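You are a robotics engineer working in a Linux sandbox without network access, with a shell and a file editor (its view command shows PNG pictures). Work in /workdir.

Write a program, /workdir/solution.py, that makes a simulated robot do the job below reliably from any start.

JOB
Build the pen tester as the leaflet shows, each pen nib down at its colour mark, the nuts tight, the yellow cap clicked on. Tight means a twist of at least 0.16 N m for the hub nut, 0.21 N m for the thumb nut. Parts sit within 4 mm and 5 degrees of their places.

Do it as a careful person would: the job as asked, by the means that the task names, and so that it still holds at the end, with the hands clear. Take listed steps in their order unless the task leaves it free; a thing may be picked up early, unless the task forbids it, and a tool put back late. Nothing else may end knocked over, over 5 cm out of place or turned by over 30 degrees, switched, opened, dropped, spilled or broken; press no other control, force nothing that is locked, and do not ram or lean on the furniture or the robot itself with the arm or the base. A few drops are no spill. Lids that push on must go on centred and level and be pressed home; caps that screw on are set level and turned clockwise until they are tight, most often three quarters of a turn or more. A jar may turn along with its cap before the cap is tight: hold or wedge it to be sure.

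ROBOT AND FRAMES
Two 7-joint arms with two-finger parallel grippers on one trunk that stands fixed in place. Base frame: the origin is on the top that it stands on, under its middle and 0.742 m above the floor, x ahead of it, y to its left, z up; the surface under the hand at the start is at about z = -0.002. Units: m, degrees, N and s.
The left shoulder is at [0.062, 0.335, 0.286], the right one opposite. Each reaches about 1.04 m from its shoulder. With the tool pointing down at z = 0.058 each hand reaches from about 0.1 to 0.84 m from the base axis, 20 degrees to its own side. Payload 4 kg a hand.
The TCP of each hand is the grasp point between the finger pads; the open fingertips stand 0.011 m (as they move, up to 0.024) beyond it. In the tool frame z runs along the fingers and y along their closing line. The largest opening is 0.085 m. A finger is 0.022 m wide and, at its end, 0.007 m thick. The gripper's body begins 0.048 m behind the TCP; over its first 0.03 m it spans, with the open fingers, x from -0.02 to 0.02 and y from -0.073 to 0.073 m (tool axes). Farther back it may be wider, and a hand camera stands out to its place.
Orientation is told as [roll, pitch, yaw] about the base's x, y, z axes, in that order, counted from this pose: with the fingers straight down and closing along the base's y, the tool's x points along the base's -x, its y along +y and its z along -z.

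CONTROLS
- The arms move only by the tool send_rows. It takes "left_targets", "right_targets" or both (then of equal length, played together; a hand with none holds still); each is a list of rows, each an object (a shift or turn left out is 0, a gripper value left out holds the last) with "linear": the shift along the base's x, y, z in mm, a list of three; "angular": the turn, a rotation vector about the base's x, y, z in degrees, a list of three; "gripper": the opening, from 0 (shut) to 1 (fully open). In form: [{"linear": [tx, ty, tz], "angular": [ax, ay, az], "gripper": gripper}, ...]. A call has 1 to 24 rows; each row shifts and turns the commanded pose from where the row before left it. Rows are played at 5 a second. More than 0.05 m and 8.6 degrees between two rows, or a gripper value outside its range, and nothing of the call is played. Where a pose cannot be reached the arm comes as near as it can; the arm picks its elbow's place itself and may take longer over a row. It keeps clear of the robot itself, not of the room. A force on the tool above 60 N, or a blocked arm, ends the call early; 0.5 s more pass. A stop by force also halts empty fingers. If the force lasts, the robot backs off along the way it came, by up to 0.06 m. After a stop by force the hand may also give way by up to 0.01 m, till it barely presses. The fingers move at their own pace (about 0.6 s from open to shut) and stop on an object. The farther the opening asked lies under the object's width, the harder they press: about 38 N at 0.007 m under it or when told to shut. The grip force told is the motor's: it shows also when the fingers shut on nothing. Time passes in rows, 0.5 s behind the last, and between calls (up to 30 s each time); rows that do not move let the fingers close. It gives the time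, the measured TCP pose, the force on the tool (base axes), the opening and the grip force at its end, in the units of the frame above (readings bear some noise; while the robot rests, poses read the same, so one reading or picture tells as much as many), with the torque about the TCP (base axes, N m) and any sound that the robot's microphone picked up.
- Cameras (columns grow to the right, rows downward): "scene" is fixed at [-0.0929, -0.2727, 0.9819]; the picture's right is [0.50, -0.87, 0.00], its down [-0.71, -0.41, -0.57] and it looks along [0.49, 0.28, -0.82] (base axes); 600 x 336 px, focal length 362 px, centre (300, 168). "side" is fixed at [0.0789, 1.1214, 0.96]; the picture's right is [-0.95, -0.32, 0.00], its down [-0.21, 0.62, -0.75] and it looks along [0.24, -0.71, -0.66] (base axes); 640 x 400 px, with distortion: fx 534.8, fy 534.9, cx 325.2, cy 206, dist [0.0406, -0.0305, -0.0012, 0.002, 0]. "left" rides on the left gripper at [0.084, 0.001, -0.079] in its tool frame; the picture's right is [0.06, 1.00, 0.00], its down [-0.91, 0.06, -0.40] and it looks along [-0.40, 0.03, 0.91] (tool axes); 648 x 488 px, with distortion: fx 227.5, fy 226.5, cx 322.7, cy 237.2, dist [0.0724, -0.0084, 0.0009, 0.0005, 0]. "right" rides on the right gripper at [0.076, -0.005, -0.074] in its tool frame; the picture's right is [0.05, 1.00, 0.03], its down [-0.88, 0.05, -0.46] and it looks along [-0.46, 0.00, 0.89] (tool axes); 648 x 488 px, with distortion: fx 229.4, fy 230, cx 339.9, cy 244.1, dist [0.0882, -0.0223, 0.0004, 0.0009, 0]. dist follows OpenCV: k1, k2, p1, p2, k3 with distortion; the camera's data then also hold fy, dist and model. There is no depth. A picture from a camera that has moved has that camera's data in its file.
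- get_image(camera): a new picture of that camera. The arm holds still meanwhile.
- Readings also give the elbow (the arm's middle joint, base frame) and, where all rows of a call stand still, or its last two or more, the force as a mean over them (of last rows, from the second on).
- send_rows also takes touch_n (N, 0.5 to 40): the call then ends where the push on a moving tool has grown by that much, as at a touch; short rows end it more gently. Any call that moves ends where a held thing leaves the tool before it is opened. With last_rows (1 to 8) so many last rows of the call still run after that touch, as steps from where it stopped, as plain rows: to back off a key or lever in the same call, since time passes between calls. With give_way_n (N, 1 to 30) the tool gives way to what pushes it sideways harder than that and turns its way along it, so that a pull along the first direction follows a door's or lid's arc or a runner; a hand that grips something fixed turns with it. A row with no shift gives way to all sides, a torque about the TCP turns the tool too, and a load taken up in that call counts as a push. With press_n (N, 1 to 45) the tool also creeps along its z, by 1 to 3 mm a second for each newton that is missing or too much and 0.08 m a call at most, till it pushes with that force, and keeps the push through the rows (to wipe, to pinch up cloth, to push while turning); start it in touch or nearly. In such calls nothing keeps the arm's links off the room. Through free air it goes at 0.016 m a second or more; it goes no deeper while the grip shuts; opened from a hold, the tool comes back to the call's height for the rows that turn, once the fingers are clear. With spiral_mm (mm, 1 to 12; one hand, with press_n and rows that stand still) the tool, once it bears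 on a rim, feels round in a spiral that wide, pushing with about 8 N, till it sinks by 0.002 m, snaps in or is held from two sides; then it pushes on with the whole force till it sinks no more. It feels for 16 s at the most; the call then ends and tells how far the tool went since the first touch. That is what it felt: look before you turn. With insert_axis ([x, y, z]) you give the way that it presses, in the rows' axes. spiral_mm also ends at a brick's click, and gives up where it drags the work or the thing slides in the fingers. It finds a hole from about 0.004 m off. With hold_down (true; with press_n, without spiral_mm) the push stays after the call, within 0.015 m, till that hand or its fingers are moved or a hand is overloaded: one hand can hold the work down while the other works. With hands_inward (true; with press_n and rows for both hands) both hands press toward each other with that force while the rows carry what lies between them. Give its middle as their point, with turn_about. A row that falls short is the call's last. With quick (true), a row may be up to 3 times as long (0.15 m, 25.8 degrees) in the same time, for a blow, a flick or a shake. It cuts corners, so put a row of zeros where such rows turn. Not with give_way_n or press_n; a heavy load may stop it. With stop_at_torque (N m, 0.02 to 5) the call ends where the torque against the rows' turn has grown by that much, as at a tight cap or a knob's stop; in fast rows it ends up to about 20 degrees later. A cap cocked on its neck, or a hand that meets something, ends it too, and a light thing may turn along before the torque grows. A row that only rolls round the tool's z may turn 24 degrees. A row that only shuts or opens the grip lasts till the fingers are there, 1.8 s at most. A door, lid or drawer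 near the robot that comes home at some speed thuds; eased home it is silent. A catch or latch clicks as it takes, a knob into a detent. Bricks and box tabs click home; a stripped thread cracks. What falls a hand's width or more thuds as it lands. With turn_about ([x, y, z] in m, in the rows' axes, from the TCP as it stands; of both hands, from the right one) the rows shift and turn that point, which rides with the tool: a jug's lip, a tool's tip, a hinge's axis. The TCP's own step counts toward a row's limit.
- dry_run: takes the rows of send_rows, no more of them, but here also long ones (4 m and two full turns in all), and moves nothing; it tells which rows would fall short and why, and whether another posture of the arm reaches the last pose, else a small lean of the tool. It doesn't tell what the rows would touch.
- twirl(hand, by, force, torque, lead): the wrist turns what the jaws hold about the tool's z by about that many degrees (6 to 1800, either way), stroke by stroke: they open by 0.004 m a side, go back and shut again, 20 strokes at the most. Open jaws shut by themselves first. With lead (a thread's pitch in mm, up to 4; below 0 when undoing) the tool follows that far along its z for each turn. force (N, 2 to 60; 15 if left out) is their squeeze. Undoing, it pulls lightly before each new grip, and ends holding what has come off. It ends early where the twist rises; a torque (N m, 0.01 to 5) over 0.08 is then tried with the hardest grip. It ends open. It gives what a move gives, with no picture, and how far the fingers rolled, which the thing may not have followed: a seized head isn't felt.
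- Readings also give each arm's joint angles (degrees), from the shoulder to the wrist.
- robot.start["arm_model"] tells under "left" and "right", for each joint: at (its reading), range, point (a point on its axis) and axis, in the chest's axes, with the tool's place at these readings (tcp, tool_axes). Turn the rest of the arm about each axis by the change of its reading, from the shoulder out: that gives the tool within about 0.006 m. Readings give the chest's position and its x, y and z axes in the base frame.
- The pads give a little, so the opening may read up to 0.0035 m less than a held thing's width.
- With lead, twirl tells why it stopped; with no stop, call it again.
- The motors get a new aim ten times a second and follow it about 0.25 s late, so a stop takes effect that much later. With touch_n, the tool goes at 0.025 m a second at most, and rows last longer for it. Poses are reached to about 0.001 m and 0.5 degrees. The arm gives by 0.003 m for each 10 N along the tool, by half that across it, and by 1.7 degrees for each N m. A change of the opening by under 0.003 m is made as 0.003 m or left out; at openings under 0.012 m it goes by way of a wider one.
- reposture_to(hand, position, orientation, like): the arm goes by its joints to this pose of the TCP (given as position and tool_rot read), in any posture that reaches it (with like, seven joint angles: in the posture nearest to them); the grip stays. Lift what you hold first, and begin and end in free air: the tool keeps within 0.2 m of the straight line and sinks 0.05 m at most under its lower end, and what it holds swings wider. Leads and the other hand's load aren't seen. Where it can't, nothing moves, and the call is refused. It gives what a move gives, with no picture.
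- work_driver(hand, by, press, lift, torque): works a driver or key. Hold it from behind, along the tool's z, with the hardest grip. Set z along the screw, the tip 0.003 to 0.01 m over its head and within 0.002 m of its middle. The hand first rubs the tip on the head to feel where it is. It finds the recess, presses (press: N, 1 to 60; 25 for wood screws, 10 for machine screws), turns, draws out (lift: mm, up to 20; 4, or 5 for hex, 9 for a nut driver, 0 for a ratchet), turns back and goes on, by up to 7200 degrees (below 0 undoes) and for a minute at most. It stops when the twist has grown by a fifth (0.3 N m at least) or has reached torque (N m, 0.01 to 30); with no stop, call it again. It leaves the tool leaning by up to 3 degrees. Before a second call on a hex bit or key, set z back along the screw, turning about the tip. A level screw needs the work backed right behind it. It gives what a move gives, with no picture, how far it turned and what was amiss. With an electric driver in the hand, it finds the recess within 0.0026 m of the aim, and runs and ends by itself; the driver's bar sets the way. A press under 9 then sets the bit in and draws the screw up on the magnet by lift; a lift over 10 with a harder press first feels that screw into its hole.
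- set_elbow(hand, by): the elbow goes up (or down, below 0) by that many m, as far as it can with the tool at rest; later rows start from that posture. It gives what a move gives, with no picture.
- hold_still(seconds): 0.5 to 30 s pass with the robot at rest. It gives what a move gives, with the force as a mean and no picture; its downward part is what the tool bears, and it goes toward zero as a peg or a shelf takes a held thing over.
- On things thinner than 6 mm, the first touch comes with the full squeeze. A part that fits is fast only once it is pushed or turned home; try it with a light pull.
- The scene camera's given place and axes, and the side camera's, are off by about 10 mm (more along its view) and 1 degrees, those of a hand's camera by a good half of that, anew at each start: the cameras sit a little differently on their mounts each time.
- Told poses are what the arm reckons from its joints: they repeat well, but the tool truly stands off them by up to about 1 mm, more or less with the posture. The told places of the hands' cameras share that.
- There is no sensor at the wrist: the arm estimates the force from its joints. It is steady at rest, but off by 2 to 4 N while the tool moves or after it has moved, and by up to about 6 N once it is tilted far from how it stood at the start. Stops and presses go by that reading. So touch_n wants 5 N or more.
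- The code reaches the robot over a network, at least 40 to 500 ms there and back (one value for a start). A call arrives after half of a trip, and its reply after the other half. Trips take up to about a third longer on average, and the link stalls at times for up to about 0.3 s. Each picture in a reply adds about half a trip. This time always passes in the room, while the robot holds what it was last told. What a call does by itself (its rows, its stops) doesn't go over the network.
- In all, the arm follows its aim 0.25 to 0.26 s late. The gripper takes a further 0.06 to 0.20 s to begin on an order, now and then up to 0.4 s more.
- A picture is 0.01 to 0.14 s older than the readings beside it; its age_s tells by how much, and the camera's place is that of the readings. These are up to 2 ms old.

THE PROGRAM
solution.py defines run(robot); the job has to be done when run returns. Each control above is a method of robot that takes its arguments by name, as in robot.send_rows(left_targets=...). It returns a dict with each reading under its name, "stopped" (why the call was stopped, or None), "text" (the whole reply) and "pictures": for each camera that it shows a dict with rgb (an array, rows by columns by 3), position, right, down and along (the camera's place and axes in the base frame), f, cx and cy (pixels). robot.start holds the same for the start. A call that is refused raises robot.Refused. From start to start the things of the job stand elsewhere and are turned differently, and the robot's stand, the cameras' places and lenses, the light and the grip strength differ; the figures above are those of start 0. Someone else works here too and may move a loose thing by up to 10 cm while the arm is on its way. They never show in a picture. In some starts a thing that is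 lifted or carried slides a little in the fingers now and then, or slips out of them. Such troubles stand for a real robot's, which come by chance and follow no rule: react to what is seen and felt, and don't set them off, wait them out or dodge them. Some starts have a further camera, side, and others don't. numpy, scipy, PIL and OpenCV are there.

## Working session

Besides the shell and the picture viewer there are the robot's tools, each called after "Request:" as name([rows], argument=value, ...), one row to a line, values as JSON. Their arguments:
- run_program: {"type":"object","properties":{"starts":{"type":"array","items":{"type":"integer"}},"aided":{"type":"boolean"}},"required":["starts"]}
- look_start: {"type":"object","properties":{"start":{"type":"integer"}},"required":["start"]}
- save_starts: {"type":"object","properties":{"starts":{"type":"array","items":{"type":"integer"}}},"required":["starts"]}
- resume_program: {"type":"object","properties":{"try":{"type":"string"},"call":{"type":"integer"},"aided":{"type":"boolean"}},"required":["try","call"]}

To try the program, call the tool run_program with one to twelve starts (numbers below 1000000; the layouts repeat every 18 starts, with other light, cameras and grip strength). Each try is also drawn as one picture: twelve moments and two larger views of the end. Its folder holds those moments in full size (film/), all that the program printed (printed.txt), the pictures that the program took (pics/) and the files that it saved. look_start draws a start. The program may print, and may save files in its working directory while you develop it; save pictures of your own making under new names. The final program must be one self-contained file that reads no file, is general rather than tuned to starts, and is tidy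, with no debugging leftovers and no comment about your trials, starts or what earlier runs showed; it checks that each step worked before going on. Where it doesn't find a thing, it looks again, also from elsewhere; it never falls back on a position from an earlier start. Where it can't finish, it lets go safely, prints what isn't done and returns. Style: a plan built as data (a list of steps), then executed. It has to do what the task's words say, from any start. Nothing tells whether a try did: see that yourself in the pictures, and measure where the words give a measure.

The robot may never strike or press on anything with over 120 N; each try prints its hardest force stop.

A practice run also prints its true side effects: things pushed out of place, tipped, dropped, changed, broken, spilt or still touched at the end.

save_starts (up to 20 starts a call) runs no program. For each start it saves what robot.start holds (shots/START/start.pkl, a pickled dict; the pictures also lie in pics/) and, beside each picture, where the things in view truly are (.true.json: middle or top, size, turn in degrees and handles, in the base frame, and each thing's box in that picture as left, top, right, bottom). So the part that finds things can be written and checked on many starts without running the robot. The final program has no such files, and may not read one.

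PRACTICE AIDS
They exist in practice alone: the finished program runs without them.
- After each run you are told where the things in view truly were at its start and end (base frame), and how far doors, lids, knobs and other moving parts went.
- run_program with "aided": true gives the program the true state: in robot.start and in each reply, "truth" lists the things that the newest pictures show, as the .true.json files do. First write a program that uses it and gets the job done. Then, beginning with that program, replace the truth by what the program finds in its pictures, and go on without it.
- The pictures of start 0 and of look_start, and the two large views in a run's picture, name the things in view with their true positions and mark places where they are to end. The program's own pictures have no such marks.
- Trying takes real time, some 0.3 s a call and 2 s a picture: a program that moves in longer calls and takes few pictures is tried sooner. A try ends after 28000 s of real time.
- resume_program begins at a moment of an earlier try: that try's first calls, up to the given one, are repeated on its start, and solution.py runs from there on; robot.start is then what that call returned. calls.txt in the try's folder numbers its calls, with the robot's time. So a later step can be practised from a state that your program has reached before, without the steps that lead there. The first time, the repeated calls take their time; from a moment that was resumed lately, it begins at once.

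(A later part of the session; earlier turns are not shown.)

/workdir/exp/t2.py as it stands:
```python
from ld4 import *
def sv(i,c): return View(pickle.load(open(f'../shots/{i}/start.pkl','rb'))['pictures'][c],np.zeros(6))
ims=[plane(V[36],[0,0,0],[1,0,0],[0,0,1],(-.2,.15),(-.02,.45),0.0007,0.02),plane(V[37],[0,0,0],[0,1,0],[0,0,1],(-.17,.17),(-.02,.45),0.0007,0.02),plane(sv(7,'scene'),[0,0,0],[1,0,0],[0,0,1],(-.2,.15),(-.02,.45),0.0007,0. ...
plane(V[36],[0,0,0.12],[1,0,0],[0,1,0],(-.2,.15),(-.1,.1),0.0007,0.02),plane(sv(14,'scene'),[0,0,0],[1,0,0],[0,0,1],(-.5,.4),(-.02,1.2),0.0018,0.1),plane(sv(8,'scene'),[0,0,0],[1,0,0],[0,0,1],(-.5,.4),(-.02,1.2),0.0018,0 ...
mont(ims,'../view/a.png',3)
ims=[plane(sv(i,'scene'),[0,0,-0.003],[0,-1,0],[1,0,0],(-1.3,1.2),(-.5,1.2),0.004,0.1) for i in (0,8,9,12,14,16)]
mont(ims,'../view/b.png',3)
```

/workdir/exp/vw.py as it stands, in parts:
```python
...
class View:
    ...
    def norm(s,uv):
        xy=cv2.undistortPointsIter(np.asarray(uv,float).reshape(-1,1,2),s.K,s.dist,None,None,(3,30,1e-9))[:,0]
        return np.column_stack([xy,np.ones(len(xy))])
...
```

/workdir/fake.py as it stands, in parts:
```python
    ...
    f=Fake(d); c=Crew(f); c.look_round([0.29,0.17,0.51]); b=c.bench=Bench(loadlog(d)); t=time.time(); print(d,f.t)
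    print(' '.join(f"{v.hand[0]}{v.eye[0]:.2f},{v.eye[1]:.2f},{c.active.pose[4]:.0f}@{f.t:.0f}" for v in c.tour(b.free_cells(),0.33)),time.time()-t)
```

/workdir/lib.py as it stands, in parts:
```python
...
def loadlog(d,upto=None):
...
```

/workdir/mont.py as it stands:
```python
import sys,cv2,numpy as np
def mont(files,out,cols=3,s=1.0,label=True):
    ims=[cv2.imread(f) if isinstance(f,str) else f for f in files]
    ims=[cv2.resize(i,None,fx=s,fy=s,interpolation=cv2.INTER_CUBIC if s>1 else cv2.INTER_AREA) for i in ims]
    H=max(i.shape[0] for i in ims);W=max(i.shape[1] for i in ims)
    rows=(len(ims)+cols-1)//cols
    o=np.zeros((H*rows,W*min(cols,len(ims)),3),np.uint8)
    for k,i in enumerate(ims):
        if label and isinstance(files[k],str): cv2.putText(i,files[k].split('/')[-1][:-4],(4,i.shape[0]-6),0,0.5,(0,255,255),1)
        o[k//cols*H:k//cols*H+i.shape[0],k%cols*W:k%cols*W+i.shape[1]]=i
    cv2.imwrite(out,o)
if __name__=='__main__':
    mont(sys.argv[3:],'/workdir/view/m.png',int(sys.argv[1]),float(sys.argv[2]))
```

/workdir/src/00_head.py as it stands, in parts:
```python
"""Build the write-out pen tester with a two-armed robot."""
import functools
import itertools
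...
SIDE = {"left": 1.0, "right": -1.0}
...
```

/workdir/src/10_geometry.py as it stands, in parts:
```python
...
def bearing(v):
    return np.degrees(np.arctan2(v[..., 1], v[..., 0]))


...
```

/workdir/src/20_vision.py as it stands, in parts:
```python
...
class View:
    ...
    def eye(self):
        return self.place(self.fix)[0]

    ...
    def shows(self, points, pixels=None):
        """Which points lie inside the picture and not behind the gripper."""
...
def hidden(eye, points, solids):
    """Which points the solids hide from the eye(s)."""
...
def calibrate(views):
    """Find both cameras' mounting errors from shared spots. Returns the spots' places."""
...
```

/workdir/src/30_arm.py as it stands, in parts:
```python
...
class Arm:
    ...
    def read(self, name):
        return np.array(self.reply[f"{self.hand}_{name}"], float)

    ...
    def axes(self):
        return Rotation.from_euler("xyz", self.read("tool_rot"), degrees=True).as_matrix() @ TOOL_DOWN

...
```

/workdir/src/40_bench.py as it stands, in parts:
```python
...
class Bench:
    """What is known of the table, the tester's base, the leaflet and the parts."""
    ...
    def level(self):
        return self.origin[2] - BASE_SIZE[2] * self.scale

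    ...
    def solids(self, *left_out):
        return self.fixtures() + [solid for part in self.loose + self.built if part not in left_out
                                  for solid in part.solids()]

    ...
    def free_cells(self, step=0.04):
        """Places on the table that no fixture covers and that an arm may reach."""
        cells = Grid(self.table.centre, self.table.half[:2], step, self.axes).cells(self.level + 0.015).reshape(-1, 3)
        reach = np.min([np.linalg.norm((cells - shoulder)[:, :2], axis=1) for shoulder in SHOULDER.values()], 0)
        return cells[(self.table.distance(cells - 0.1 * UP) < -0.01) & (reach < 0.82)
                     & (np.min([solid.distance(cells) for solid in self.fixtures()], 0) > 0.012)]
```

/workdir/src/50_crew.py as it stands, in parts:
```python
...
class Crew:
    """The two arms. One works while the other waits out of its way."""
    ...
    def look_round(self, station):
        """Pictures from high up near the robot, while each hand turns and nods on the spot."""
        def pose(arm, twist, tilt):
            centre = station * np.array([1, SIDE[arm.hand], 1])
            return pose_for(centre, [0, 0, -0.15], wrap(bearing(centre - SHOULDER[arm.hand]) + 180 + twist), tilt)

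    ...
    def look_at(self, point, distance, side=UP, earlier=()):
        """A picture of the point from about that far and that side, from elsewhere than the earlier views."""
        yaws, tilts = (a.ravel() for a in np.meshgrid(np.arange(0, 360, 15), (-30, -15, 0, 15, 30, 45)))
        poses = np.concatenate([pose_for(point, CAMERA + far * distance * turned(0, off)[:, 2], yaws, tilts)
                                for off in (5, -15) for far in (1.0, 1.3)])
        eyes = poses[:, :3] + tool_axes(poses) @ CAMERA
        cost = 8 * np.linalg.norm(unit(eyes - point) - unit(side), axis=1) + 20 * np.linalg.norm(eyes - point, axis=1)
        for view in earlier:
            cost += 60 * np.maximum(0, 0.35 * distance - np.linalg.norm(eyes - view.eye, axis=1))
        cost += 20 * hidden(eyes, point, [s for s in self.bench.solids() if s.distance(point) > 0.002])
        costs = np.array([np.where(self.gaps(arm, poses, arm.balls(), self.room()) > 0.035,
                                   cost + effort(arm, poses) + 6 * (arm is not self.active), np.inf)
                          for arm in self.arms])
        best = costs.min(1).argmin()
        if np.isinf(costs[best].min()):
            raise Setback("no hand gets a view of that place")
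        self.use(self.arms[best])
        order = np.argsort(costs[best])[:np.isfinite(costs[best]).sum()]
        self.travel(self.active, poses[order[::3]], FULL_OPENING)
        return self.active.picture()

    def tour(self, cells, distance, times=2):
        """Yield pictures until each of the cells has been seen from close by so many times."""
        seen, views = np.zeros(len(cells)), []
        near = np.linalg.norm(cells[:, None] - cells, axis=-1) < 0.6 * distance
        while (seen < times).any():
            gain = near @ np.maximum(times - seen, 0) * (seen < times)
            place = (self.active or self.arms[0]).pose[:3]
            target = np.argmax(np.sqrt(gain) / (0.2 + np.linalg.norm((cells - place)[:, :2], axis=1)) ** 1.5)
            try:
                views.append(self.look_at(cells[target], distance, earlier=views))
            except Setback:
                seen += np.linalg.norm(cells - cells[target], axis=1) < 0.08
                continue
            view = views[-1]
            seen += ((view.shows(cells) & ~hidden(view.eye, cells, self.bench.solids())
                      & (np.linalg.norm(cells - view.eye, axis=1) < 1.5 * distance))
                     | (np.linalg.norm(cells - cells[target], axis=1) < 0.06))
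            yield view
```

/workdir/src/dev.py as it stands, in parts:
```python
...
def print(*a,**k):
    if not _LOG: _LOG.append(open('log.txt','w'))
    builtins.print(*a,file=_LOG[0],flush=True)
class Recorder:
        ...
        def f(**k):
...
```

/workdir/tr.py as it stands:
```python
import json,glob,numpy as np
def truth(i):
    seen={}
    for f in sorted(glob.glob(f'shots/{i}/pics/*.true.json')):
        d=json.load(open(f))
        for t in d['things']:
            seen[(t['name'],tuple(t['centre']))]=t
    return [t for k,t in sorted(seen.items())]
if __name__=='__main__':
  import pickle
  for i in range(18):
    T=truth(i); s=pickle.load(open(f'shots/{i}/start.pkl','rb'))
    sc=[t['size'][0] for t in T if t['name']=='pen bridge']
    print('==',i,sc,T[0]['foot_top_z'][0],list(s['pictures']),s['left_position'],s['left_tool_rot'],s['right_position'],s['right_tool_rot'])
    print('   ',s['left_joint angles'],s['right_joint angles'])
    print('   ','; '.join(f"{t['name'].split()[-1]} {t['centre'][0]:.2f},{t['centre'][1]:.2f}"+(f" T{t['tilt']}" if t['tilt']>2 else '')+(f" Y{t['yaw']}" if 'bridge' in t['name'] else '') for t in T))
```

View /workdir/start0/pics/000_side.png

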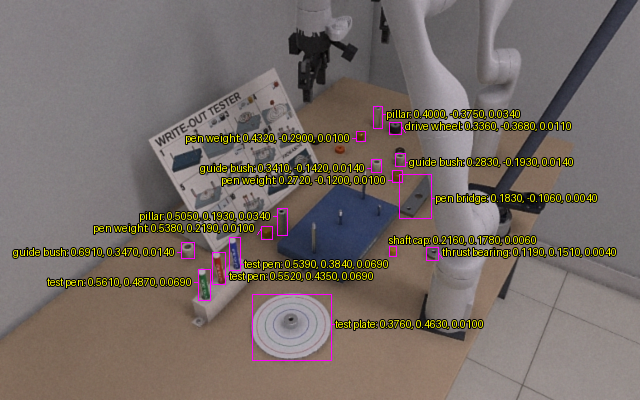

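```bash
cd /workdir && python3 tr.py | grep -v '^    \[' ; ls runs/010_start3 runs/010_start3/film; cat t.py t2.py
```

```text
== 0 [0.274] -0.002 ['scene', 'right', 'left', 'side'] [0.4533, 0.076, 0.3597] [0.1, 0.1, 0.0] [0.3636, -0.2815, 0.3607] [0.0, 0.0, 0.0]
    wheel 0.34,-0.37; bush 0.28,-0.19; bush 0.34,-0.14; bush 0.69,0.35; bridge 0.18,-0.11 Y77.0; weight 0.27,-0.12; weight 0.43,-0.29; weight 0.54,0.22; pillar 0.40,-0.38; pillar 0.51,0.19; cap 0.22,0.18; pen 0.54,0.38; pen 0.55,0.43; pen 0.56,0.49; plate 0.38,0.46; bearing 0.12,0.15
== 1 [0.281] -0.003 ['scene', 'right', 'left', 'side'] [0.2298, 0.6355, 0.3199] [0.1, 0.0, -0.3] [0.4557, -0.0618, 0.3701] [0.0, -0.1, -0.1]
    wheel 0.36,0.50; bush 0.19,0.71; bush 0.47,-0.24; bush 0.60,-0.12; bridge 0.12,0.10 Y-96.0; weight 0.18,0.29; weight 0.25,0.05; weight 0.39,-0.07; pillar 0.24,-0.17; pillar 0.59,-0.05; cap 0.12,-0.13; pen 0.42,0.64; pen 0.42,0.58; pen 0.42,0.53; plate 0.22,0.51; bearing 0.31,0.07
== 2 [0.308] -0.002 ['scene', 'right', 'left', 'side'] [0.3914, 0.469, 0.369] [0.0, -0.1, 0.0] [0.3763, 0.016, 0.281] [0.0, -0.1, 0.0]
    wheel 0.46,0.00; bush 0.32,-0.08; bush 0.45,0.84; bush 0.57,0.63; bridge 0.21,0.00 Y-98.0; weight 0.10,-0.04; weight 0.18,0.24; weight 0.32,0.55; pillar 0.34,0.10; pillar 0.44,0.15; cap 0.34,0.04; pen 0.47,0.56; pen 0.47,0.62; pen 0.47,0.68; plate 0.11,0.52; bearing 0.43,-0.14
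== 3 [0.308] -0.004 ['scene', 'right', 'left', 'side'] [0.3442, 0.1516, 0.3904] [0.0, 0.0, 0.0] [0.4299, -0.1635, 0.3371] [0.0, -0.1, 0.0]
    wheel 0.32,0.03; bush 0.31,-0.23; bush 0.31,0.80; bush 0.50,0.67; bridge 0.17,0.01 Y-94.0; weight -0.00,0.10; weight 0.06,0.60; weight 0.16,0.21; pillar 0.29,0.06; pillar 0.45,0.01; cap 0.48,0.19; pen 0.46,0.51; pen 0.46,0.57; pen 0.46,0.63; plate 0.23,0.52; bearing 0.39,-0.02
== 4 [0.279] -0.003 ['scene', 'right', 'left', 'side'] [0.5429, -0.0268, 0.3331] [0.0, 0.0, 0.0] [0.455, -0.4503, 0.3765] [0.0, -0.1, 0.0]
    wheel 0.55,0.45; bush 0.14,0.38; bush 0.48,-0.40; bush 0.54,-0.32; bridge 0.32,-0.33 Y-81.0; weight 0.18,-0.23; weight 0.24,0.27; weight 0.66,-0.36; pillar 0.48,-0.09; pillar 0.53,-0.50; cap 0.45,-0.24; pen 0.39,0.37; pen 0.41,0.32; pen 0.41,0.27; plate 0.11,0.17; bearing 0.56,-0.22
== 5 [0.296] 0.0 ['scene', 'right', 'left', 'side'] [0.4159, 0.1963, 0.3575] [0.0, 0.1, 0.0] [0.4223, -0.1816, 0.3228] [0.0, 0.0, -0.2]
    wheel 0.04,-0.10; bush -0.00,0.46; bush 0.15,0.15; bush 0.45,0.03; bridge 0.20,-0.26 Y-85.0; weight 0.13,0.22; weight 0.22,0.55; weight 0.33,-0.23; pillar 0.41,-0.33; pillar 0.47,-0.18; cap 0.27,-0.22; pen 0.39,0.47; pen 0.39,0.41; pen 0.40,0.36; plate 0.24,0.42; bearing 0.36,-0.13
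== 6 [0.274] -0.004 ['scene', 'right', 'left', 'side'] [0.4398, 0.4397, 0.3775] [-0.1, 0.0, 0.0] [0.376, -0.0091, 0.3698] [0.0, 0.0, 0.0]
    wheel 0.54,-0.03; bush 0.22,0.39; bush 0.28,0.06; bush 0.29,0.67; bridge 0.16,0.01 Y-108.0; weight 0.36,-0.21; weight 0.37,0.74; weight 0.45,0.10; pillar 0.36,-0.10; pillar 0.41,-0.25; cap 0.27,0.42; pen 0.50,0.53; pen 0.50,0.59; pen 0.51,0.64; plate 0.07,0.52; bearing 0.45,-0.16
== 7 [0.298] -0.001 ['scene', 'right', 'left', 'side'] [0.4113, 0.2051, 0.359] [0.0, 0.0, 0.0] [0.3516, -0.1349, 0.39] [0.0, -0.1, -0.1]
    wheel 0.47,0.09; bush 0.08,0.51; bush 0.10,0.02; bush 0.46,0.16; bridge 0.10,-0.20 Y-12.0; weight 0.43,-0.45; weight 0.46,-0.10; weight 0.58,0.38; pillar 0.43,-0.20; pillar 0.52,-0.18; cap 0.40,-0.30; pen 0.45,0.30; pen 0.45,0.35; pen 0.45,0.41; plate 0.26,0.31; bearing 0.21,-0.45
== 8 [0.292] -0.005 ['scene', 'right', 'left', 'side'] [0.3702, 0.5407, 0.3771] [0.0, 0.0, 0.0] [0.3764, 0.0036, 0.3] [0.0, 0.0, 0.0]
    wheel 0.17,0.77; bush 0.06,-0.07; bush 0.29,0.65; bush 0.29,0.49; bridge 0.22,-0.02 Y-79.0; weight 0.17,0.16; weight 0.25,0.10; weight 0.36,0.08; pillar 0.32,-0.04; pillar 0.40,-0.15; cap 0.12,-0.01; pen 0.36,0.69; pen 0.36,0.63; pen 0.37,0.58; plate 0.10,0.58; bearing 0.49,0.06
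== 9 [0.3] -0.003 ['scene', 'right', 'left', 'side'] [0.4858, 0.4856, 0.3025] [0.1, 0.0, -0.1] [0.3755, -0.0155, 0.398] [0.0, 0.0, 0.0]
    wheel 0.80,0.64; bush 0.22,-0.12; bush 0.37,0.04; bush 0.80,0.49; bridge 0.22,0.19 Y-126.0; weight 0.11,-0.17; weight 0.28,-0.01; weight 0.41,-0.02; pillar 0.29,-0.06; pillar 0.34,-0.24; cap 0.63,0.41; pen 0.72,0.32; pen 0.77,0.36; pen 0.81,0.40; plate 0.48,0.53; bearing 0.19,-0.05
== 10 [0.268] -0.003 ['scene', 'right', 'left', 'side'] [0.4545, 0.0688, 0.3795] [0.0, 0.0, 0.0] [0.3387, -0.311, 0.3874] [0.0, 0.0, 0.0]
    wheel 0.18,0.38; bush 0.19,0.00; bush 0.26,-0.34; bush 0.32,0.35; bridge 0.13,-0.54 Y105.0; weight 0.33,-0.44; weight 0.47,-0.01; weight 0.61,0.27; pillar 0.40,-0.37; pillar 0.40,-0.28; cap 0.34,-0.36; pen 0.45,0.17; pen 0.45,0.23; pen 0.45,0.28; plate 0.24,0.21; bearing 0.44,-0.32
== 11 [0.305] -0.005 ['scene', 'right', 'left', 'side'] [0.457, -0.0515, 0.376] [0.0, 0.0, 0.0] [0.3371, -0.4933, 0.3913] [0.0, 0.0, 0.0]
    wheel 0.17,-0.18; bush 0.12,-0.04; bush 0.31,0.33; bush 0.35,-0.36; bridge 0.28,-0.51 Y-81.0; weight 0.17,-0.29; weight 0.34,0.07; weight 0.47,-0.53; pillar 0.37,-0.64; pillar 0.62,-0.40; cap 0.40,-0.34; pen 0.42,0.23; pen 0.42,0.17; pen 0.43,0.11; plate 0.18,0.13; bearing 0.21,-0.55
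== 12 [0.27] -0.002 ['scene', 'right', 'left', 'side'] [0.4562, -0.0591, 0.4031] [0.0, -0.1, 0.1] [0.4036, -0.4633, 0.3572] [0.0, 0.0, 0.1]
    wheel 0.35,0.57; bush 0.03,-0.25; bush 0.41,-0.14; bush 0.47,0.48; bridge 0.15,-0.01 Y96.0; weight 0.16,-0.24; weight 0.19,0.42; weight 0.39,-0.39; pillar 0.40,-0.29; pillar 0.50,-0.40; cap 0.19,-0.32; pen 0.39,0.43; pen 0.40,0.38; pen 0.41,0.33; plate 0.27,0.29; bearing 0.50,-0.13
== 13 [0.272] -0.006 ['scene', 'right', 'left', 'side'] [0.4382, 0.6117, 0.2921] [0.0, 0.0, -0.1] [0.3727, 0.0486, 0.2685] [0.1, 0.1, -0.1]
    wheel 0.42,-0.26; bush 0.22,-0.07; bush 0.32,-0.08; bush 0.47,0.39; bridge 0.13,0.23 Y81.0; weight 0.21,0.59; weight 0.24,-0.01; weight 0.47,-0.04; pillar 0.18,0.07; pillar 0.26,0.08; cap 0.52,0.66; pen 0.51,0.47; pen 0.52,0.52; pen 0.53,0.57; plate 0.39,0.53; bearing 0.48,-0.10
== 14 [0.271] -0.003 ['scene', 'right', 'left', 'side'] [0.4594, 0.0166, 0.4016] [0.0, -0.1, 0.0] [0.4412, -0.3692, 0.3069] [0.0, 0.0, 0.0]
    wheel 0.41,0.20; bush 0.19,-0.32; bush 0.30,0.58; bush 0.42,0.13; bridge 0.18,-0.08 Y-84.0; weight 0.17,0.36; weight 0.35,-0.20; weight 0.40,-0.06; pillar 0.35,-0.39; pillar 0.38,-0.28; cap 0.49,-0.17; pen 0.38,0.48; pen 0.38,0.42; pen 0.39,0.37; plate 0.09,0.16; bearing 0.47,-0.10
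== 15 [0.266] -0.004 ['scene', 'right', 'left', 'side'] [0.4597, -0.0104, 0.3813] [0.0, -0.1, 0.0] [0.4426, -0.4812, 0.3417] [-0.1, -0.2, 0.0]
    wheel 0.19,-0.06; bush 0.15,-0.52; bush 0.33,0.27; bush 0.41,-0.43; bridge 0.04,-0.53 Y-136.0; weight 0.33,-0.75; weight 0.39,0.25; weight 0.41,-0.26; pillar 0.30,-0.39; pillar 0.40,-0.34; cap 0.14,-0.31; pen 0.45,0.03; pen 0.45,0.09; pen 0.46,0.14; plate 0.23,0.15; bearing 0.27,-0.45
== 16 [0.281] -0.007 ['scene', 'right', 'left', 'side'] [0.4898, 0.2354, 0.3141] [0.0, 0.0, 0.0] [0.4493, -0.1012, 0.3016] [0.0, 0.0, -0.2]
    wheel 0.36,0.43; bush 0.07,0.06 T80; bush 0.18,-0.09; bush 0.63,0.42; bridge -0.03,0.11 Y50.0; weight 0.20,0.25; weight 0.24,-0.04; weight 0.70,0.28; pillar 0.14,-0.27; pillar 0.33,0.00; cap -0.02,-0.11; pen 0.59,0.26; pen 0.64,0.30; pen 0.67,0.33; plate 0.50,0.65; bearing 0.14,-0.05
== 17 [0.304] -0.009 ['scene', 'right', 'left', 'side'] [0.4508, -0.091, 0.3109] [0.0, 0.0, 0.0] [0.2079, -0.7811, 0.3055] [0.2, 0.1, -0.2]
    wheel 0.52,-0.32; bush 0.17,-0.32; bush 0.20,-0.16; bush 0.50,-0.16; bridge 0.19,-0.68 Y-124.0; weight 0.13,0.01; weight 0.16,-0.41; weight 0.42,-0.67; pillar 0.37,-0.81; pillar 0.54,-0.58; cap 0.21,-0.24; pen 0.40,0.14; pen 0.42,0.08; pen 0.43,0.03; plate 0.26,0.14; bearing 0.56,-0.75
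runs/010_start3:
calls.txt
film
film.png
log.pkl
log.txt
pics
printed.txt
solution.py

runs/010_start3/film:
00_184s.png
01_307s.png
02_345s.png
03_385s.png
04_432s.png
05_482s.png
06_541s.png
07_597s.png
08_662s.png
09_696s.png
10_707s.png
11_718s.png
from lib import *
ims=[]
for d in ['011_start18','011_start19','011_start20','011_start23','011_start34','005_start9','005_start16','005_start3']:
    V=loadlog(d); t=time.time(); B=Bench(V); L=B.leaflet
    print(d,B.origin,bearing(B.axes[:,0]).round(2),B.scale.round(4),B.level.round(4),'leaf',(2*L.half[:2]).round(3),bearing(L.axes[:,0]).round(1),np.degrees(np.arccos(L.axes[2,2])).round(1),'table',2*B.table.half[:2],((B.table.centre-B.origin)@B.axes)[:2],round(time.time()-t,1))
    P=np.concatenate([rectangle(L.centre+L.axes[:,2]*.1,L.axes,*2*L.half[:2])[0],rectangle(B.table.centre+.5*UP,B.axes,*2*B.table.half[:2])[0],rectangle(B.origin,B.axes,*BASE_SIZE[:2]*B.scale)[0],[B.at(*p) for p in PINS.values()]])
    v=max(V,key=lambda v:v.shows(P[:144]).sum()); im=v.rgb[:,:,::-1].copy()
    for u in v.project(P)[v.shows(P)]: cv2.circle(im,tuple(u.round().astype(int).tolist()),1,(0,0,255),-1)
    ims.append(im)
mont(ims,'view/m.png',3)
from lib import *
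ims=[]
for d in ['011_start19','011_start20','005_start9','005_start17']:
    V=loadlog(d); calibrate(V); P=Grid((0.25, 0), (0.2, 0.45), 0.03).cells(0.0).reshape(-1, 3)
    for v in V: v.balance(P)
    print(d,[(int(v.shows(P).sum()),*v.table_tone.round(2).tolist()) for v in V].__repr__().replace('0000','')[:0])
    print(np.array([(v.shows(P).sum(),*v.table_tone) for v in V]).T.round(2))
    g=Grid((0.35,0.1),(0.8,1.3),0.006); T=g.tones(V,0)
    for c in (1,2): ims.append(cv2.applyColorMap((T[...,c]*300+160).clip(0,255).astype(np.uint8),cv2.COLORMAP_TURBO).transpose(1,0,2)[::-1,::-1].copy())
mont(ims,'view/m.png',4)
```

View /workdir/runs/010_start3/film.png

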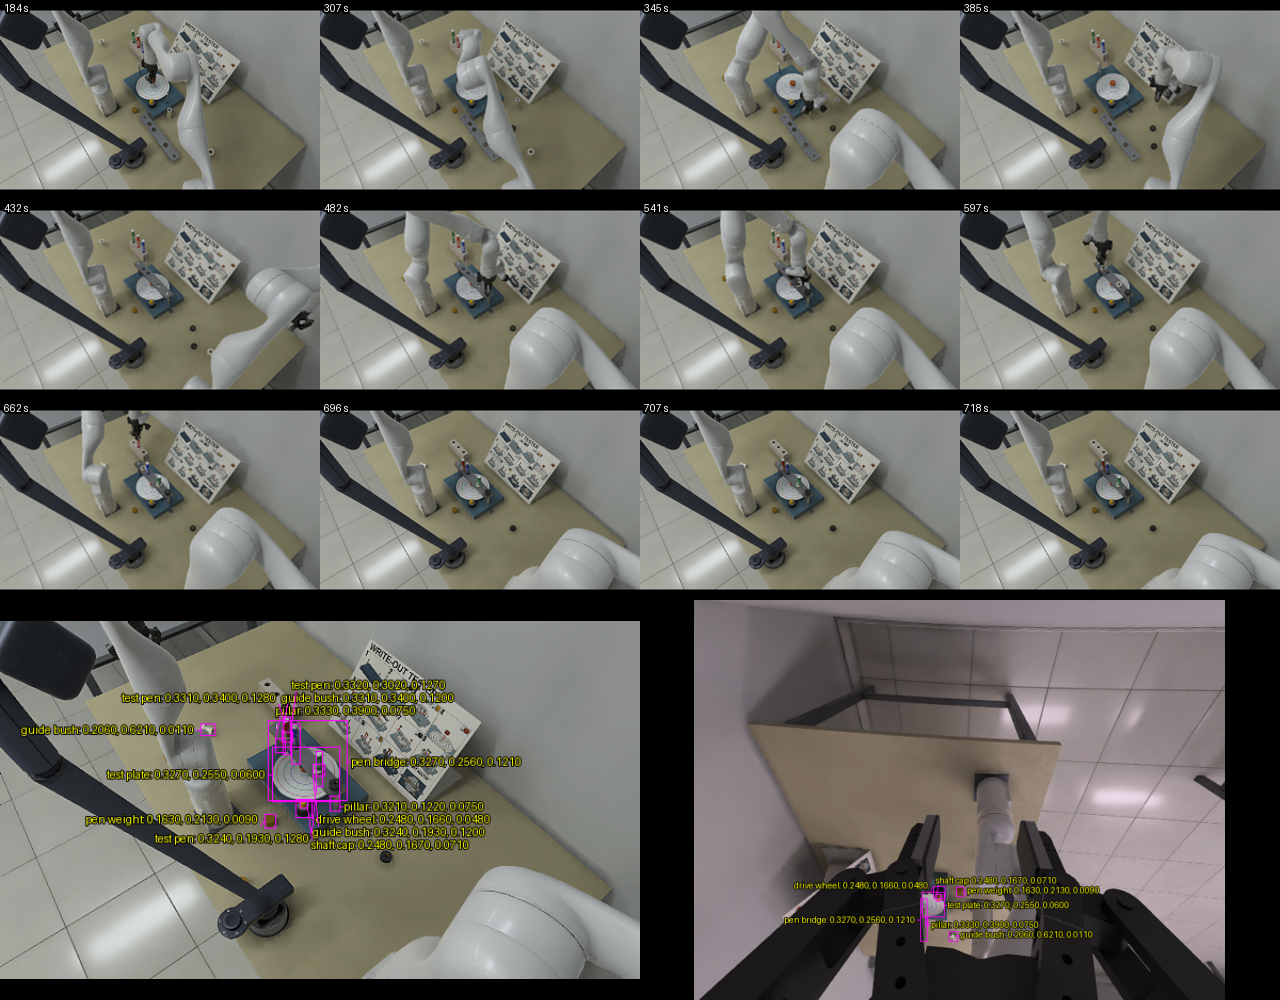

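```bash
cd /workdir && python3 - <<'E'
s=open('src/50_crew.py').read()
i=s.index('    def tour(')
s=s[:i]+'''    def tour(self, cells, distance, earlier=()):
        """Pictures that show each of the cells from close by, and from elsewhere than the earlier ones."""
        views = []
        while len(cells):
            arm = self.active or self.arms[1]
            crowd = (np.linalg.norm(cells[:, None] - cells, axis=-1) < 0.5 * distance).sum(1)
            far = np.linalg.norm((cells - arm.pose[:3])[:, :2], axis=1) + (SIDE[arm.hand] * cells[:, 1] < 0)
            target = cells[np.argmax(crowd / (0.2 + far) ** 3)]
            seen = np.linalg.norm(cells - target, axis=1) < 0.25 * distance
            with contextlib.suppress(Setback):
                view = self.look_at(target, distance, earlier=[*earlier, *views])
                views.append(view)
                seen |= (view.shows(cells) & ~hidden(view.eye, cells, self.bench.solids())
                         & (np.linalg.norm(cells - view.eye, axis=1) < 1.4 * distance))
            cells = cells[~seen]
        return views
'''
s=s.replace("cost += 60 * np.maximum(0, 0.35 * distance - np.linalg.norm(eyes - view.eye, axis=1))","cost += 20 * np.maximum(0, 0.5 - np.linalg.norm(eyes - view.eye, axis=1) / distance)")
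open('src/50_crew.py','w').write(s)
s=open('src/00_head.py').read()
s=s.replace("import functools","import contextlib\nimport functools")
open('src/00_head.py','w').write(s)
s=open('fake.py').read()
i=s.index("    print(' '.join")
s=s[:i]+'''    E=[]
    for k in range(2):
        V=c.tour(b.free_cells(),0.33,E); E+=V
        print(len(V),' '.join(f"{v.hand[0]}{v.eye[0]:.2f},{v.eye[1]:.2f},{v.eye[2]:.2f}" for v in V),f.t,time.time()-t)
'''
open('fake.py','w').write(s)
E
python3 fake.py
```

```text
011_start18 34.99999999999997
16 r0.28,-0.18,0.34 r0.39,-0.41,0.34 r0.08,-0.44,0.33 r-0.05,-0.30,0.34 r0.09,-0.02,0.33 r0.44,-0.01,0.34 r0.50,0.35,0.33 r0.24,0.52,0.38 l0.51,0.75,0.34 l0.18,0.36,0.34 l0.05,0.42,0.44 l0.15,0.80,0.34 l0.79,0.56,0.34 l-0.02,0.25,0.34 l0.60,-0.19,0.32 r0.55,-0.62,0.33 145.80000000000024 1.1312940120697021
20 r0.42,-0.59,0.43 r0.24,-0.49,0.34 r0.13,-0.25,0.33 r0.43,-0.20,0.33 r0.48,-0.35,0.44 r0.57,-0.52,0.43 r0.63,-0.29,0.43 r-0.12,-0.46,0.30 r-0.12,-0.45,0.44 r0.15,0.18,0.33 r0.32,0.35,0.24 l0.27,0.71,0.34 l0.28,0.89,0.33 l0.61,0.69,0.44 l0.63,0.50,0.32 l0.75,0.42,0.41 l0.55,0.12,0.34 l-0.03,0.10,0.29 l-0.03,0.07,0.44 l0.09,0.54,0.31 246.79999999999615 2.268981695175171
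011_start20 34.39999999999997
11 l0.27,0.13,0.35 l0.55,0.07,0.35 l0.50,0.56,0.35 l0.51,0.74,0.34 l0.22,0.90,0.35 l0.11,0.59,0.35 l-0.05,0.20,0.35 l0.00,-0.17,0.35 l0.40,-0.32,0.35 l0.73,0.59,0.35 l0.16,-0.36,0.43 95.80000000000062 0.6852097511291504
18 l0.24,-0.04,0.34 l0.15,0.27,0.35 l0.34,0.53,0.35 l0.37,0.85,0.35 l0.05,0.89,0.34 l-0.05,0.58,0.34 l-0.15,0.43,0.39 l0.51,-0.11,0.31 l0.64,0.64,0.44 l0.69,0.83,0.35 l0.40,-0.20,0.45 l0.56,-0.25,0.35 l0.17,-0.23,0.35 l-0.03,0.06,0.44 r0.05,-0.48,0.43 r0.27,-0.42,0.34 r-0.09,-0.31,0.34 l0.02,1.05,0.35 193.39999999999822 1.9117352962493896
011_start34 34.19999999999997
12 r-0.15,-0.03,0.32 r-0.11,-0.25,0.43 r0.17,-0.37,0.31 r0.00,-0.51,0.33 r-0.28,-0.28,0.33 l0.68,0.57,0.34 l0.73,0.23,0.34 l0.34,0.53,0.34 l0.16,0.37,0.33 l-0.00,0.41,0.33 l0.55,0.89,0.34 l0.37,0.72,0.34 106.80000000000075 12.349752426147461
12 l0.49,0.60,0.33 l0.68,0.43,0.33 l0.77,0.54,0.43 l0.34,0.33,0.30 l-0.01,0.19,0.34 l0.33,0.01,0.34 l-0.32,-0.00,0.34 l0.05,-0.15,0.34 l0.18,-0.25,0.36 r-0.16,-0.49,0.30 r-0.11,-0.45,0.43 l0.64,0.80,0.42 170.19999999999925 13.985086441040039
```

```bash
cd /workdir && cat > exp/e10.py <<'E'
def run(robot):
    c=Crew(robot); V=c.look_round([0.29,0.17,0.51]); b=c.bench=Bench(V)
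    E=c.tour(b.free_cells(),0.33); print('TOUR',len(E))
    W=[]
    for p in ('left stud','spindle','right stud','shaft'):
        W.append(c.look_at(b.at(*PINS[p][:2],0.1),0.17,earlier=W))
E
cat > mk.sh <<'E'
#!/bin/bash
cd /workdir; cat src/[0-9]*.py "$@" src/dev.py > solution.py; python3 -m py_compile solution.py; rm -rf __pycache__
E
chmod +x mk.sh; ./mk.sh exp/e10.py
```

```text
(no output)
```

Request:
run_program(starts=[18,20,34,27,35,33], aided=true)

```text
start 18: the program ran to its end; ended at 178 s after 79 calls; force stops 0; side effects: none; picture: runs/012_start18/film.png
truly, at the start (base frame, m): drive wheel middle [0.336, -0.368, 0.011], turned -31.0 degrees; thrust bearing middle [0.119, 0.151, 0.004], turned -176.0 degrees; test plate middle [0.376, 0.463, 0.01], turned -101.0 degrees; pillar middle [0.505, 0.193, 0.034], turned -71.0 degrees; pillar middle [0.4, -0.375, 0.034], turned -108.0 degrees; pen bridge middle [0.183, -0.106, 0.004], turned 77.0 degrees; guide bush middle [0.341, -0.142, 0.014], turned -175.0 degrees; test pen middle [0.552, 0.435, 0.069], turned -104.0 degrees; pen weight middle [0.432, -0.29, 0.01], turned 49.0 degrees; guide bush middle [0.283, -0.193, 0.014], turned 103.0 degrees; test pen middle [0.539, 0.384, 0.069], turned -104.0 degrees; pen weight middle [0.272, -0.12, 0.01], turned 172.0 degrees; guide bush middle [0.691, 0.347, 0.014], turned 107.0 degrees; test pen middle [0.561, 0.487, 0.069], turned -104.0 degrees; pen weight middle [0.538, 0.219, 0.01], turned -175.0 degrees; shaft cap middle [0.216, 0.178, 0.006], turned -28.0 degrees
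truly, at the end (base frame, m): drive wheel middle [0.336, -0.368, 0.011], turned -31.0 degrees; thrust bearing middle [0.119, 0.151, 0.004], turned -176.0 degrees; test plate middle [0.376, 0.463, 0.01], turned -101.0 degrees; pillar middle [0.505, 0.193, 0.034], turned -71.0 degrees; pillar middle [0.4, -0.375, 0.034], turned -108.0 degrees; pen bridge middle [0.183, -0.106, 0.004], turned 77.0 degrees; guide bush middle [0.341, -0.142, 0.014], turned -175.0 degrees; test pen middle [0.552, 0.435, 0.069], turned -104.0 degrees; pen weight middle [0.432, -0.29, 0.01], turned 49.0 degrees; guide bush middle [0.283, -0.193, 0.014], turned 103.0 degrees; test pen middle [0.539, 0.384, 0.069], turned -104.0 degrees; pen weight middle [0.272, -0.12, 0.01], turned 172.0 degrees; guide bush middle [0.691, 0.347, 0.014], turned 107.0 degrees; test pen middle [0.561, 0.487, 0.069], turned -104.0 degrees; pen weight middle [0.538, 0.219, 0.01], turned -175.0 degrees; shaft cap middle [0.216, 0.178, 0.006], turned -28.0 degrees
real 101 cpu 5

start 20: the program ran to its end; ended at 164 s after 76 calls; force stops 0; side effects: none; picture: runs/012_start20/film.png
truly, at the start (base frame, m): drive wheel middle [0.461, 0.003, 0.012], turned -7.0 degrees; thrust bearing middle [0.427, -0.138, 0.005], turned 96.0 degrees; test plate middle [0.111, 0.517, 0.011], turned -120.0 degrees; pillar middle [0.34, 0.105, 0.038], turned -3.0 degrees; pillar middle [0.44, 0.154, 0.038], turned -34.0 degrees; pen bridge middle [0.206, 0.004, 0.005], turned -98.0 degrees; guide bush middle [0.322, -0.083, 0.016], turned -111.0 degrees; test pen middle [0.468, 0.623, 0.078], turned -94.0 degrees; pen weight middle [0.178, 0.236, 0.011], turned 39.0 degrees; guide bush middle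 [0.572, 0.632, 0.016], turned -80.0 degrees; test pen middle [0.467, 0.563, 0.078], turned -94.0 degrees; pen weight middle [0.323, 0.554, 0.011], turned -17.0 degrees; guide bush middle [0.454, 0.842, 0.016], turned 123.0 degrees; test pen middle [0.473, 0.682, 0.078], turned -94.0 degrees; pen weight middle [0.103, -0.037, 0.011], turned 28.0 degrees; shaft cap middle [0.335, 0.044, 0.007], turned -107.0 degrees
truly, at the end (base frame, m): drive wheel middle [0.461, 0.003, 0.012], turned -7.0 degrees; thrust bearing middle [0.427, -0.138, 0.005], turned 96.0 degrees; test plate middle [0.111, 0.517, 0.011], turned -120.0 degrees; pillar middle [0.34, 0.105, 0.038], turned -3.0 degrees; pillar middle [0.44, 0.154, 0.038], turned -34.0 degrees; pen bridge middle [0.206, 0.004, 0.005], turned -98.0 degrees; guide bush middle [0.322, -0.083, 0.016], turned -111.0 degrees; test pen middle [0.468, 0.623, 0.078], turned -94.0 degrees; pen weight middle [0.178, 0.236, 0.011], turned 39.0 degrees; guide bush middle [0.572, 0.632, 0.016], turned -80.0 degrees; test pen middle [0.467, 0.563, 0.078], turned -94.0 degrees; pen weight middle [0.323, 0.554, 0.011], turned -17.0 degrees; guide bush middle [0.454, 0.842, 0.016], turned 123.0 degrees; test pen middle [0.473, 0.682, 0.078], turned -94.0 degrees; pen weight middle [0.103, -0.037, 0.011], turned 28.0 degrees; shaft cap middle [0.335, 0.044, 0.007], turned -107.0 degrees
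real 93 cpu 5

start 34: the program ran to its end; ended at 168 s after 74 calls; force stops 0; side effects: none; picture: runs/012_start34/film.png
truly, at the start (base frame, m): drive wheel middle [0.36, 0.43, 0.006], turned 51.0 degrees; thrust bearing middle [0.135, -0.048, -0.001], turned -10.0 degrees; test plate middle [0.504, 0.65, 0.005], turned 104.0 degrees; pillar middle [0.145, -0.266, 0.03], turned 141.0 degrees; pillar middle [0.334, 0.0, 0.03], turned 13.0 degrees; pen bridge middle [-0.034, 0.107, -0.001], turned 50.0 degrees; guide bush middle [0.073, 0.057, 0.006], turned -125.0 degrees; test pen middle [0.635, 0.296, 0.065], turned -137.0 degrees; pen weight middle [0.24, -0.041, 0.005], turned 163.0 degrees; guide bush middle [0.631, 0.419, 0.01], turned 108.0 degrees; test pen middle [0.595, 0.259, 0.065], turned -137.0 degrees; pen weight middle [0.702, 0.279, 0.005], turned 149.0 degrees; guide bush middle [0.176, -0.089, 0.01], turned -150.0 degrees; test pen middle [0.674, 0.333, 0.065], turned -137.0 degrees; pen weight middle [0.204, 0.248, 0.005], turned 55.0 degrees; shaft cap middle [-0.024, -0.109, 0.001], turned 75.0 degrees
truly, at the end (base frame, m): drive wheel middle [0.36, 0.43, 0.006], turned 51.0 degrees; thrust bearing middle [0.135, -0.048, -0.001], turned -10.0 degrees; test plate middle [0.504, 0.65, 0.005], turned 104.0 degrees; pillar middle [0.145, -0.266, 0.03], turned 141.0 degrees; pillar middle [0.334, 0.0, 0.03], turned 13.0 degrees; pen bridge middle [-0.034, 0.107, -0.001], turned 50.0 degrees; guide bush middle [0.073, 0.057, 0.006], turned -125.0 degrees; test pen middle [0.635, 0.296, 0.065], turned -137.0 degrees; pen weight middle [0.24, -0.041, 0.005], turned 163.0 degrees; guide bush middle [0.631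, 0.419, 0.01], turned 108.0 degrees; test pen middle [0.595, 0.259, 0.065], turned -137.0 degrees; pen weight middle [0.702, 0.279, 0.005], turned 149.0 degrees; guide bush middle [0.176, -0.089, 0.01], turned -150.0 degrees; test pen middle [0.674, 0.333, 0.065], turned -137.0 degrees; pen weight middle [0.204, 0.248, 0.005], turned 55.0 degrees; shaft cap middle [-0.024, -0.109, 0.001], turned 75.0 degrees
real 120 cpu 26

start 27: the program ran to its end; ended at 151 s after 70 calls; force stops 0; side effects: none; picture: runs/012_start27/film.png
truly, at the start (base frame, m): drive wheel middle [0.797, 0.64, 0.01], turned 153.0 degrees; thrust bearing middle [0.19, -0.053, 0.003], turned 109.0 degrees; test plate middle [0.482, 0.53, 0.009], turned -16.0 degrees; pillar middle [0.295, -0.064, 0.036], turned 121.0 degrees; pillar middle [0.336, -0.239, 0.036], turned -125.0 degrees; pen bridge middle [0.219, 0.186, 0.003], turned -126.0 degrees; guide bush middle [0.37, 0.042, 0.015], turned -19.0 degrees; test pen middle [0.765, 0.362, 0.074], turned -136.0 degrees; pen weight middle [0.41, -0.021, 0.009], turned -76.0 degrees; guide bush middle [0.217, -0.121, 0.015], turned -147.0 degrees; test pen middle [0.724, 0.322, 0.074], turned -136.0 degrees; pen weight middle [0.28, -0.008, 0.009], turned 169.0 degrees; guide bush middle [0.797, 0.491, 0.015], turned -84.0 degrees; test pen middle [0.807, 0.403, 0.074], turned -136.0 degrees; pen weight middle [0.109, -0.165, 0.009], turned 161.0 degrees; shaft cap middle [0.633, 0.41, 0.005], turned 136.0 degrees
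truly, at the end (base frame, m): drive wheel middle [0.797, 0.64, 0.01], turned 153.0 degrees; thrust bearing middle [0.19, -0.053, 0.003], turned 109.0 degrees; test plate middle [0.482, 0.53, 0.009], turned -16.0 degrees; pillar middle [0.295, -0.064, 0.036], turned 121.0 degrees; pillar middle [0.336, -0.239, 0.036], turned -125.0 degrees; pen bridge middle [0.219, 0.186, 0.003], turned -126.0 degrees; guide bush middle [0.37, 0.042, 0.015], turned -19.0 degrees; test pen middle [0.765, 0.362, 0.074], turned -136.0 degrees; pen weight middle [0.41, -0.021, 0.009], turned -76.0 degrees; guide bush middle [0.217, -0.121, 0.015], turned -147.0 degrees; test pen middle [0.724, 0.322, 0.074], turned -136.0 degrees; pen weight middle [0.28, -0.008, 0.009], turned 169.0 degrees; guide bush middle [0.797, 0.491, 0.015], turned -84.0 degrees; test pen middle [0.807, 0.403, 0.074], turned -136.0 degrees; pen weight middle [0.109, -0.165, 0.009], turned 161.0 degrees; shaft cap middle [0.633, 0.41, 0.005], turned 136.0 degrees
real 88 cpu 4

start 35: the program ran to its end; ended at 162 s after 74 calls; force stops 0; side effects: none; picture: runs/012_start35/film.png
truly, at the start (base frame, m): drive wheel middle [0.523, -0.32, 0.005], turned 169.0 degrees; thrust bearing middle [0.555, -0.75, -0.003], turned -165.0 degrees; test plate middle [0.261, 0.138, 0.004], turned -162.0 degrees; pillar middle [0.535, -0.579, 0.031], turned 167.0 degrees; pillar middle [0.369, -0.806, 0.031], turned -45.0 degrees; pen bridge middle [0.19, -0.681, -0.003], turned -124.0 degrees; guide bush middle [0.202, -0.158, 0.009], turned 91.0 degrees; test pen middle [0.417, 0.082, 0.069], turned -78.0 degrees; pen weight middle [0.128, 0.012, 0.004], turned -71.0 degrees; guide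 bush middle [0.175, -0.32, 0.009], turned 64.0 degrees; test pen middle [0.43, 0.025, 0.069], turned -78.0 degrees; pen weight middle [0.416, -0.666, 0.004], turned 20.0 degrees; guide bush middle [0.496, -0.157, 0.009], turned -153.0 degrees; test pen middle [0.404, 0.139, 0.069], turned -78.0 degrees; pen weight middle [0.156, -0.406, 0.004], turned -61.0 degrees; shaft cap middle [0.207, -0.239, -0.001], turned -95.0 degrees
truly, at the end (base frame, m): drive wheel middle [0.523, -0.32, 0.005], turned 169.0 degrees; thrust bearing middle [0.555, -0.75, -0.003], turned -165.0 degrees; test plate middle [0.261, 0.138, 0.004], turned -162.0 degrees; pillar middle [0.535, -0.579, 0.031], turned 167.0 degrees; pillar middle [0.369, -0.806, 0.031], turned -45.0 degrees; pen bridge middle [0.19, -0.681, -0.003], turned -124.0 degrees; guide bush middle [0.202, -0.158, 0.009], turned 91.0 degrees; test pen middle [0.417, 0.082, 0.069], turned -78.0 degrees; pen weight middle [0.128, 0.012, 0.004], turned -71.0 degrees; guide bush middle [0.175, -0.32, 0.009], turned 64.0 degrees; test pen middle [0.43, 0.025, 0.069], turned -78.0 degrees; pen weight middle [0.416, -0.666, 0.004], turned 20.0 degrees; guide bush middle [0.496, -0.157, 0.009], turned -153.0 degrees; test pen middle [0.404, 0.139, 0.069], turned -78.0 degrees; pen weight middle [0.156, -0.406, 0.004], turned -61.0 degrees; shaft cap middle [0.207, -0.239, -0.001], turned -95.0 degrees
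real 94 cpu 4

start 33: the program ran to its end; ended at 155 s after 82 calls; force stops 0; side effects: none; picture: runs/012_start33/film.png
truly, at the start (base frame, m): drive wheel middle [0.186, -0.061, 0.009], turned 85.0 degrees; thrust bearing middle [0.268, -0.446, 0.002], turned 77.0 degrees; test plate middle [0.231, 0.153, 0.008], turned -76.0 degrees; pillar middle [0.401, -0.337, 0.031], turned -42.0 degrees; pillar middle [0.3, -0.392, 0.031], turned 109.0 degrees; pen bridge middle [0.04, -0.528, 0.002], turned -136.0 degrees; guide bush middle [0.409, -0.435, 0.012], turned -115.0 degrees; test pen middle [0.452, 0.085, 0.065], turned -98.0 degrees; pen weight middle [0.385, 0.251, 0.008], turned -154.0 degrees; guide bush middle [0.155, -0.515, 0.012], turned -127.0 degrees; test pen middle [0.445, 0.034, 0.065], turned -98.0 degrees; pen weight middle [0.408, -0.259, 0.008], turned 41.0 degrees; guide bush middle [0.332, 0.272, 0.012], turned 4.0 degrees; test pen middle [0.46, 0.135, 0.065], turned -98.0 degrees; pen weight middle [0.327, -0.747, 0.008], turned -163.0 degrees; shaft cap middle [0.139, -0.307, 0.004], turned 49.0 degrees
truly, at the end (base frame, m): drive wheel middle [0.186, -0.061, 0.009], turned 85.0 degrees; thrust bearing middle [0.268, -0.446, 0.002], turned 77.0 degrees; test plate middle [0.231, 0.153, 0.008], turned -76.0 degrees; pillar middle [0.401, -0.337, 0.031], turned -42.0 degrees; pillar middle [0.3, -0.392, 0.031], turned 109.0 degrees; pen bridge middle [0.04, -0.528, 0.002], turned -136.0 degrees; guide bush middle [0.409, -0.435, 0.012], turned -115.0 degrees; test pen middle [0.452, 0.085, 0.065], turned -98.0 degrees; pen weight middle [0.385, 0.251, 0.008], turned -154.0 degrees; guide bush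 middle [0.155, -0.515, 0.012], turned -127.0 degrees; test pen middle [0.445, 0.034, 0.065], turned -98.0 degrees; pen weight middle [0.408, -0.259, 0.008], turned 41.0 degrees; guide bush middle [0.332, 0.272, 0.012], turned 4.0 degrees; test pen middle [0.46, 0.135, 0.065], turned -98.0 degrees; pen weight middle [0.327, -0.747, 0.008], turned -163.0 degrees; shaft cap middle [0.139, -0.307, 0.004], turned 49.0 degrees
real 93 cpu 5
```

```bash
cd /workdir && cat > t.py <<'E'
from lib import *
import os
os.makedirs('cache',exist_ok=True)
for s in (18,20,34,27,35,33):
    d=f'012_start{s}'; V=loadlog(d); t=time.time(); B=Bench(V[:14])
    print(d,len(V),B.origin,bearing(B.axes[:,0]).round(2),B.scale.round(4),B.level.round(4),{v.hand:v.fix.round(4).tolist() for v in V},round(time.time()-t,1))
    t=time.time(); calibrate(V); print('     all',{v.hand:v.fix.round(4).tolist() for v in V},round(time.time()-t,1))
V=loadlog('012_start34'); mont([v.rgb[:,:,::-1].copy() for v in V[14:]],'view/m.png',4,0.75)
E
python3 t.py
```

```text
012_start18 31 [0.3621 0.1523 0.0303] -103.92 0.9537 -0.0031 {'left': [-0.0013, 0.0023, 0.0098, 0.0047, -0.0146, 0.0052], 'right': [0.0013, 0.0011, 0.0029, -0.0047, 0.0013, -0.0015]} 2.0
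     all {'left': [-0.0013, 0.0025, 0.0098, 0.0045, -0.0146, 0.0054], 'right': [0.0012, 0.0012, 0.0028, -0.0047, 0.0014, -0.0017]} 3.0
012_start20 31 [0.3308 0.3114 0.0361] -94.57 1.0671 -0.0013 {'right': [0.0075, 0.0001, 0.0056, 0.0087, 0.0093, -0.001], 'left': [-0.0001, 0.0054, -0.0081, 0.0, 0.0085, -0.0091]} 1.6
     all {'right': [0.0073, -0.0004, 0.0062, 0.0085, 0.0096, -0.0009], 'left': [-0.0003, 0.0047, -0.0079, -0.0004, 0.0088, -0.0097]} 2.9
012_start34 31 [0.3204 0.1633 0.025 ] -136.88 0.9792 -0.0092 {'right': [0.0011, -0.0021, 0.0026, 0.0029, 0.0065, -0.0059], 'left': [0.0029, 0.0014, 0.0033, -0.0013, 0.0005, 0.0014]} 1.8
     all {'right': [0.0002, -0.0016, 0.0028, 0.0032, 0.0079, -0.0047], 'left': [0.003, 0.0014, 0.0027, -0.0013, 0.0002, 0.0012]} 3.5
012_start27 29 [0.4556 0.224  0.0324] -135.86 1.0407 -0.004 {'right': [0.0013, 0.0039, -0.0074, 0.0007, -0.0011, -0.0004], 'left': [-0.0022, 0.0027, 0.0168, 0.0066, 0.0006, -0.0026]} 1.5
     all {'right': [0.0013, 0.0034, -0.0072, 0.0, -0.0011, -0.0003], 'left': [-0.0024, 0.0025, 0.0169, 0.0064, 0.0009, -0.0026]} 1.8
012_start35 30 [ 0.3724 -0.2552  0.0257] -77.55 1.0636 -0.0116 {'left': [0.0034, 0.0024, 0.0022, 0.0002, 0.0031, 0.0012], 'right': [0.0049, -0.0008, -0.0036, -0.0013, 0.0085, 0.0058]} 1.7
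     all {'left': [0.0036, 0.0021, 0.002, -0.0002, 0.0027, 0.0012], 'right': [0.0047, -0.0006, -0.0037, -0.0013, 0.0088, 0.0056]} 2.5
012_start33 33 [ 0.2909 -0.2147  0.0282] -98.31 0.9244 -0.0042 {'left': [-0.002, 0.0012, 0.0011, -0.0084, 0.0026, -0.0037], 'right': [-0.0007, 0.0004, -0.0018, -0.0059, 0.0059, -0.0034]} 1.8
     all {'left': [-0.0022, 0.0011, 0.0015, -0.0088, 0.0029, -0.0043], 'right': [-0.001, 0.0003, -0.0019, -0.0055, 0.0066, -0.004]} 2.8
```

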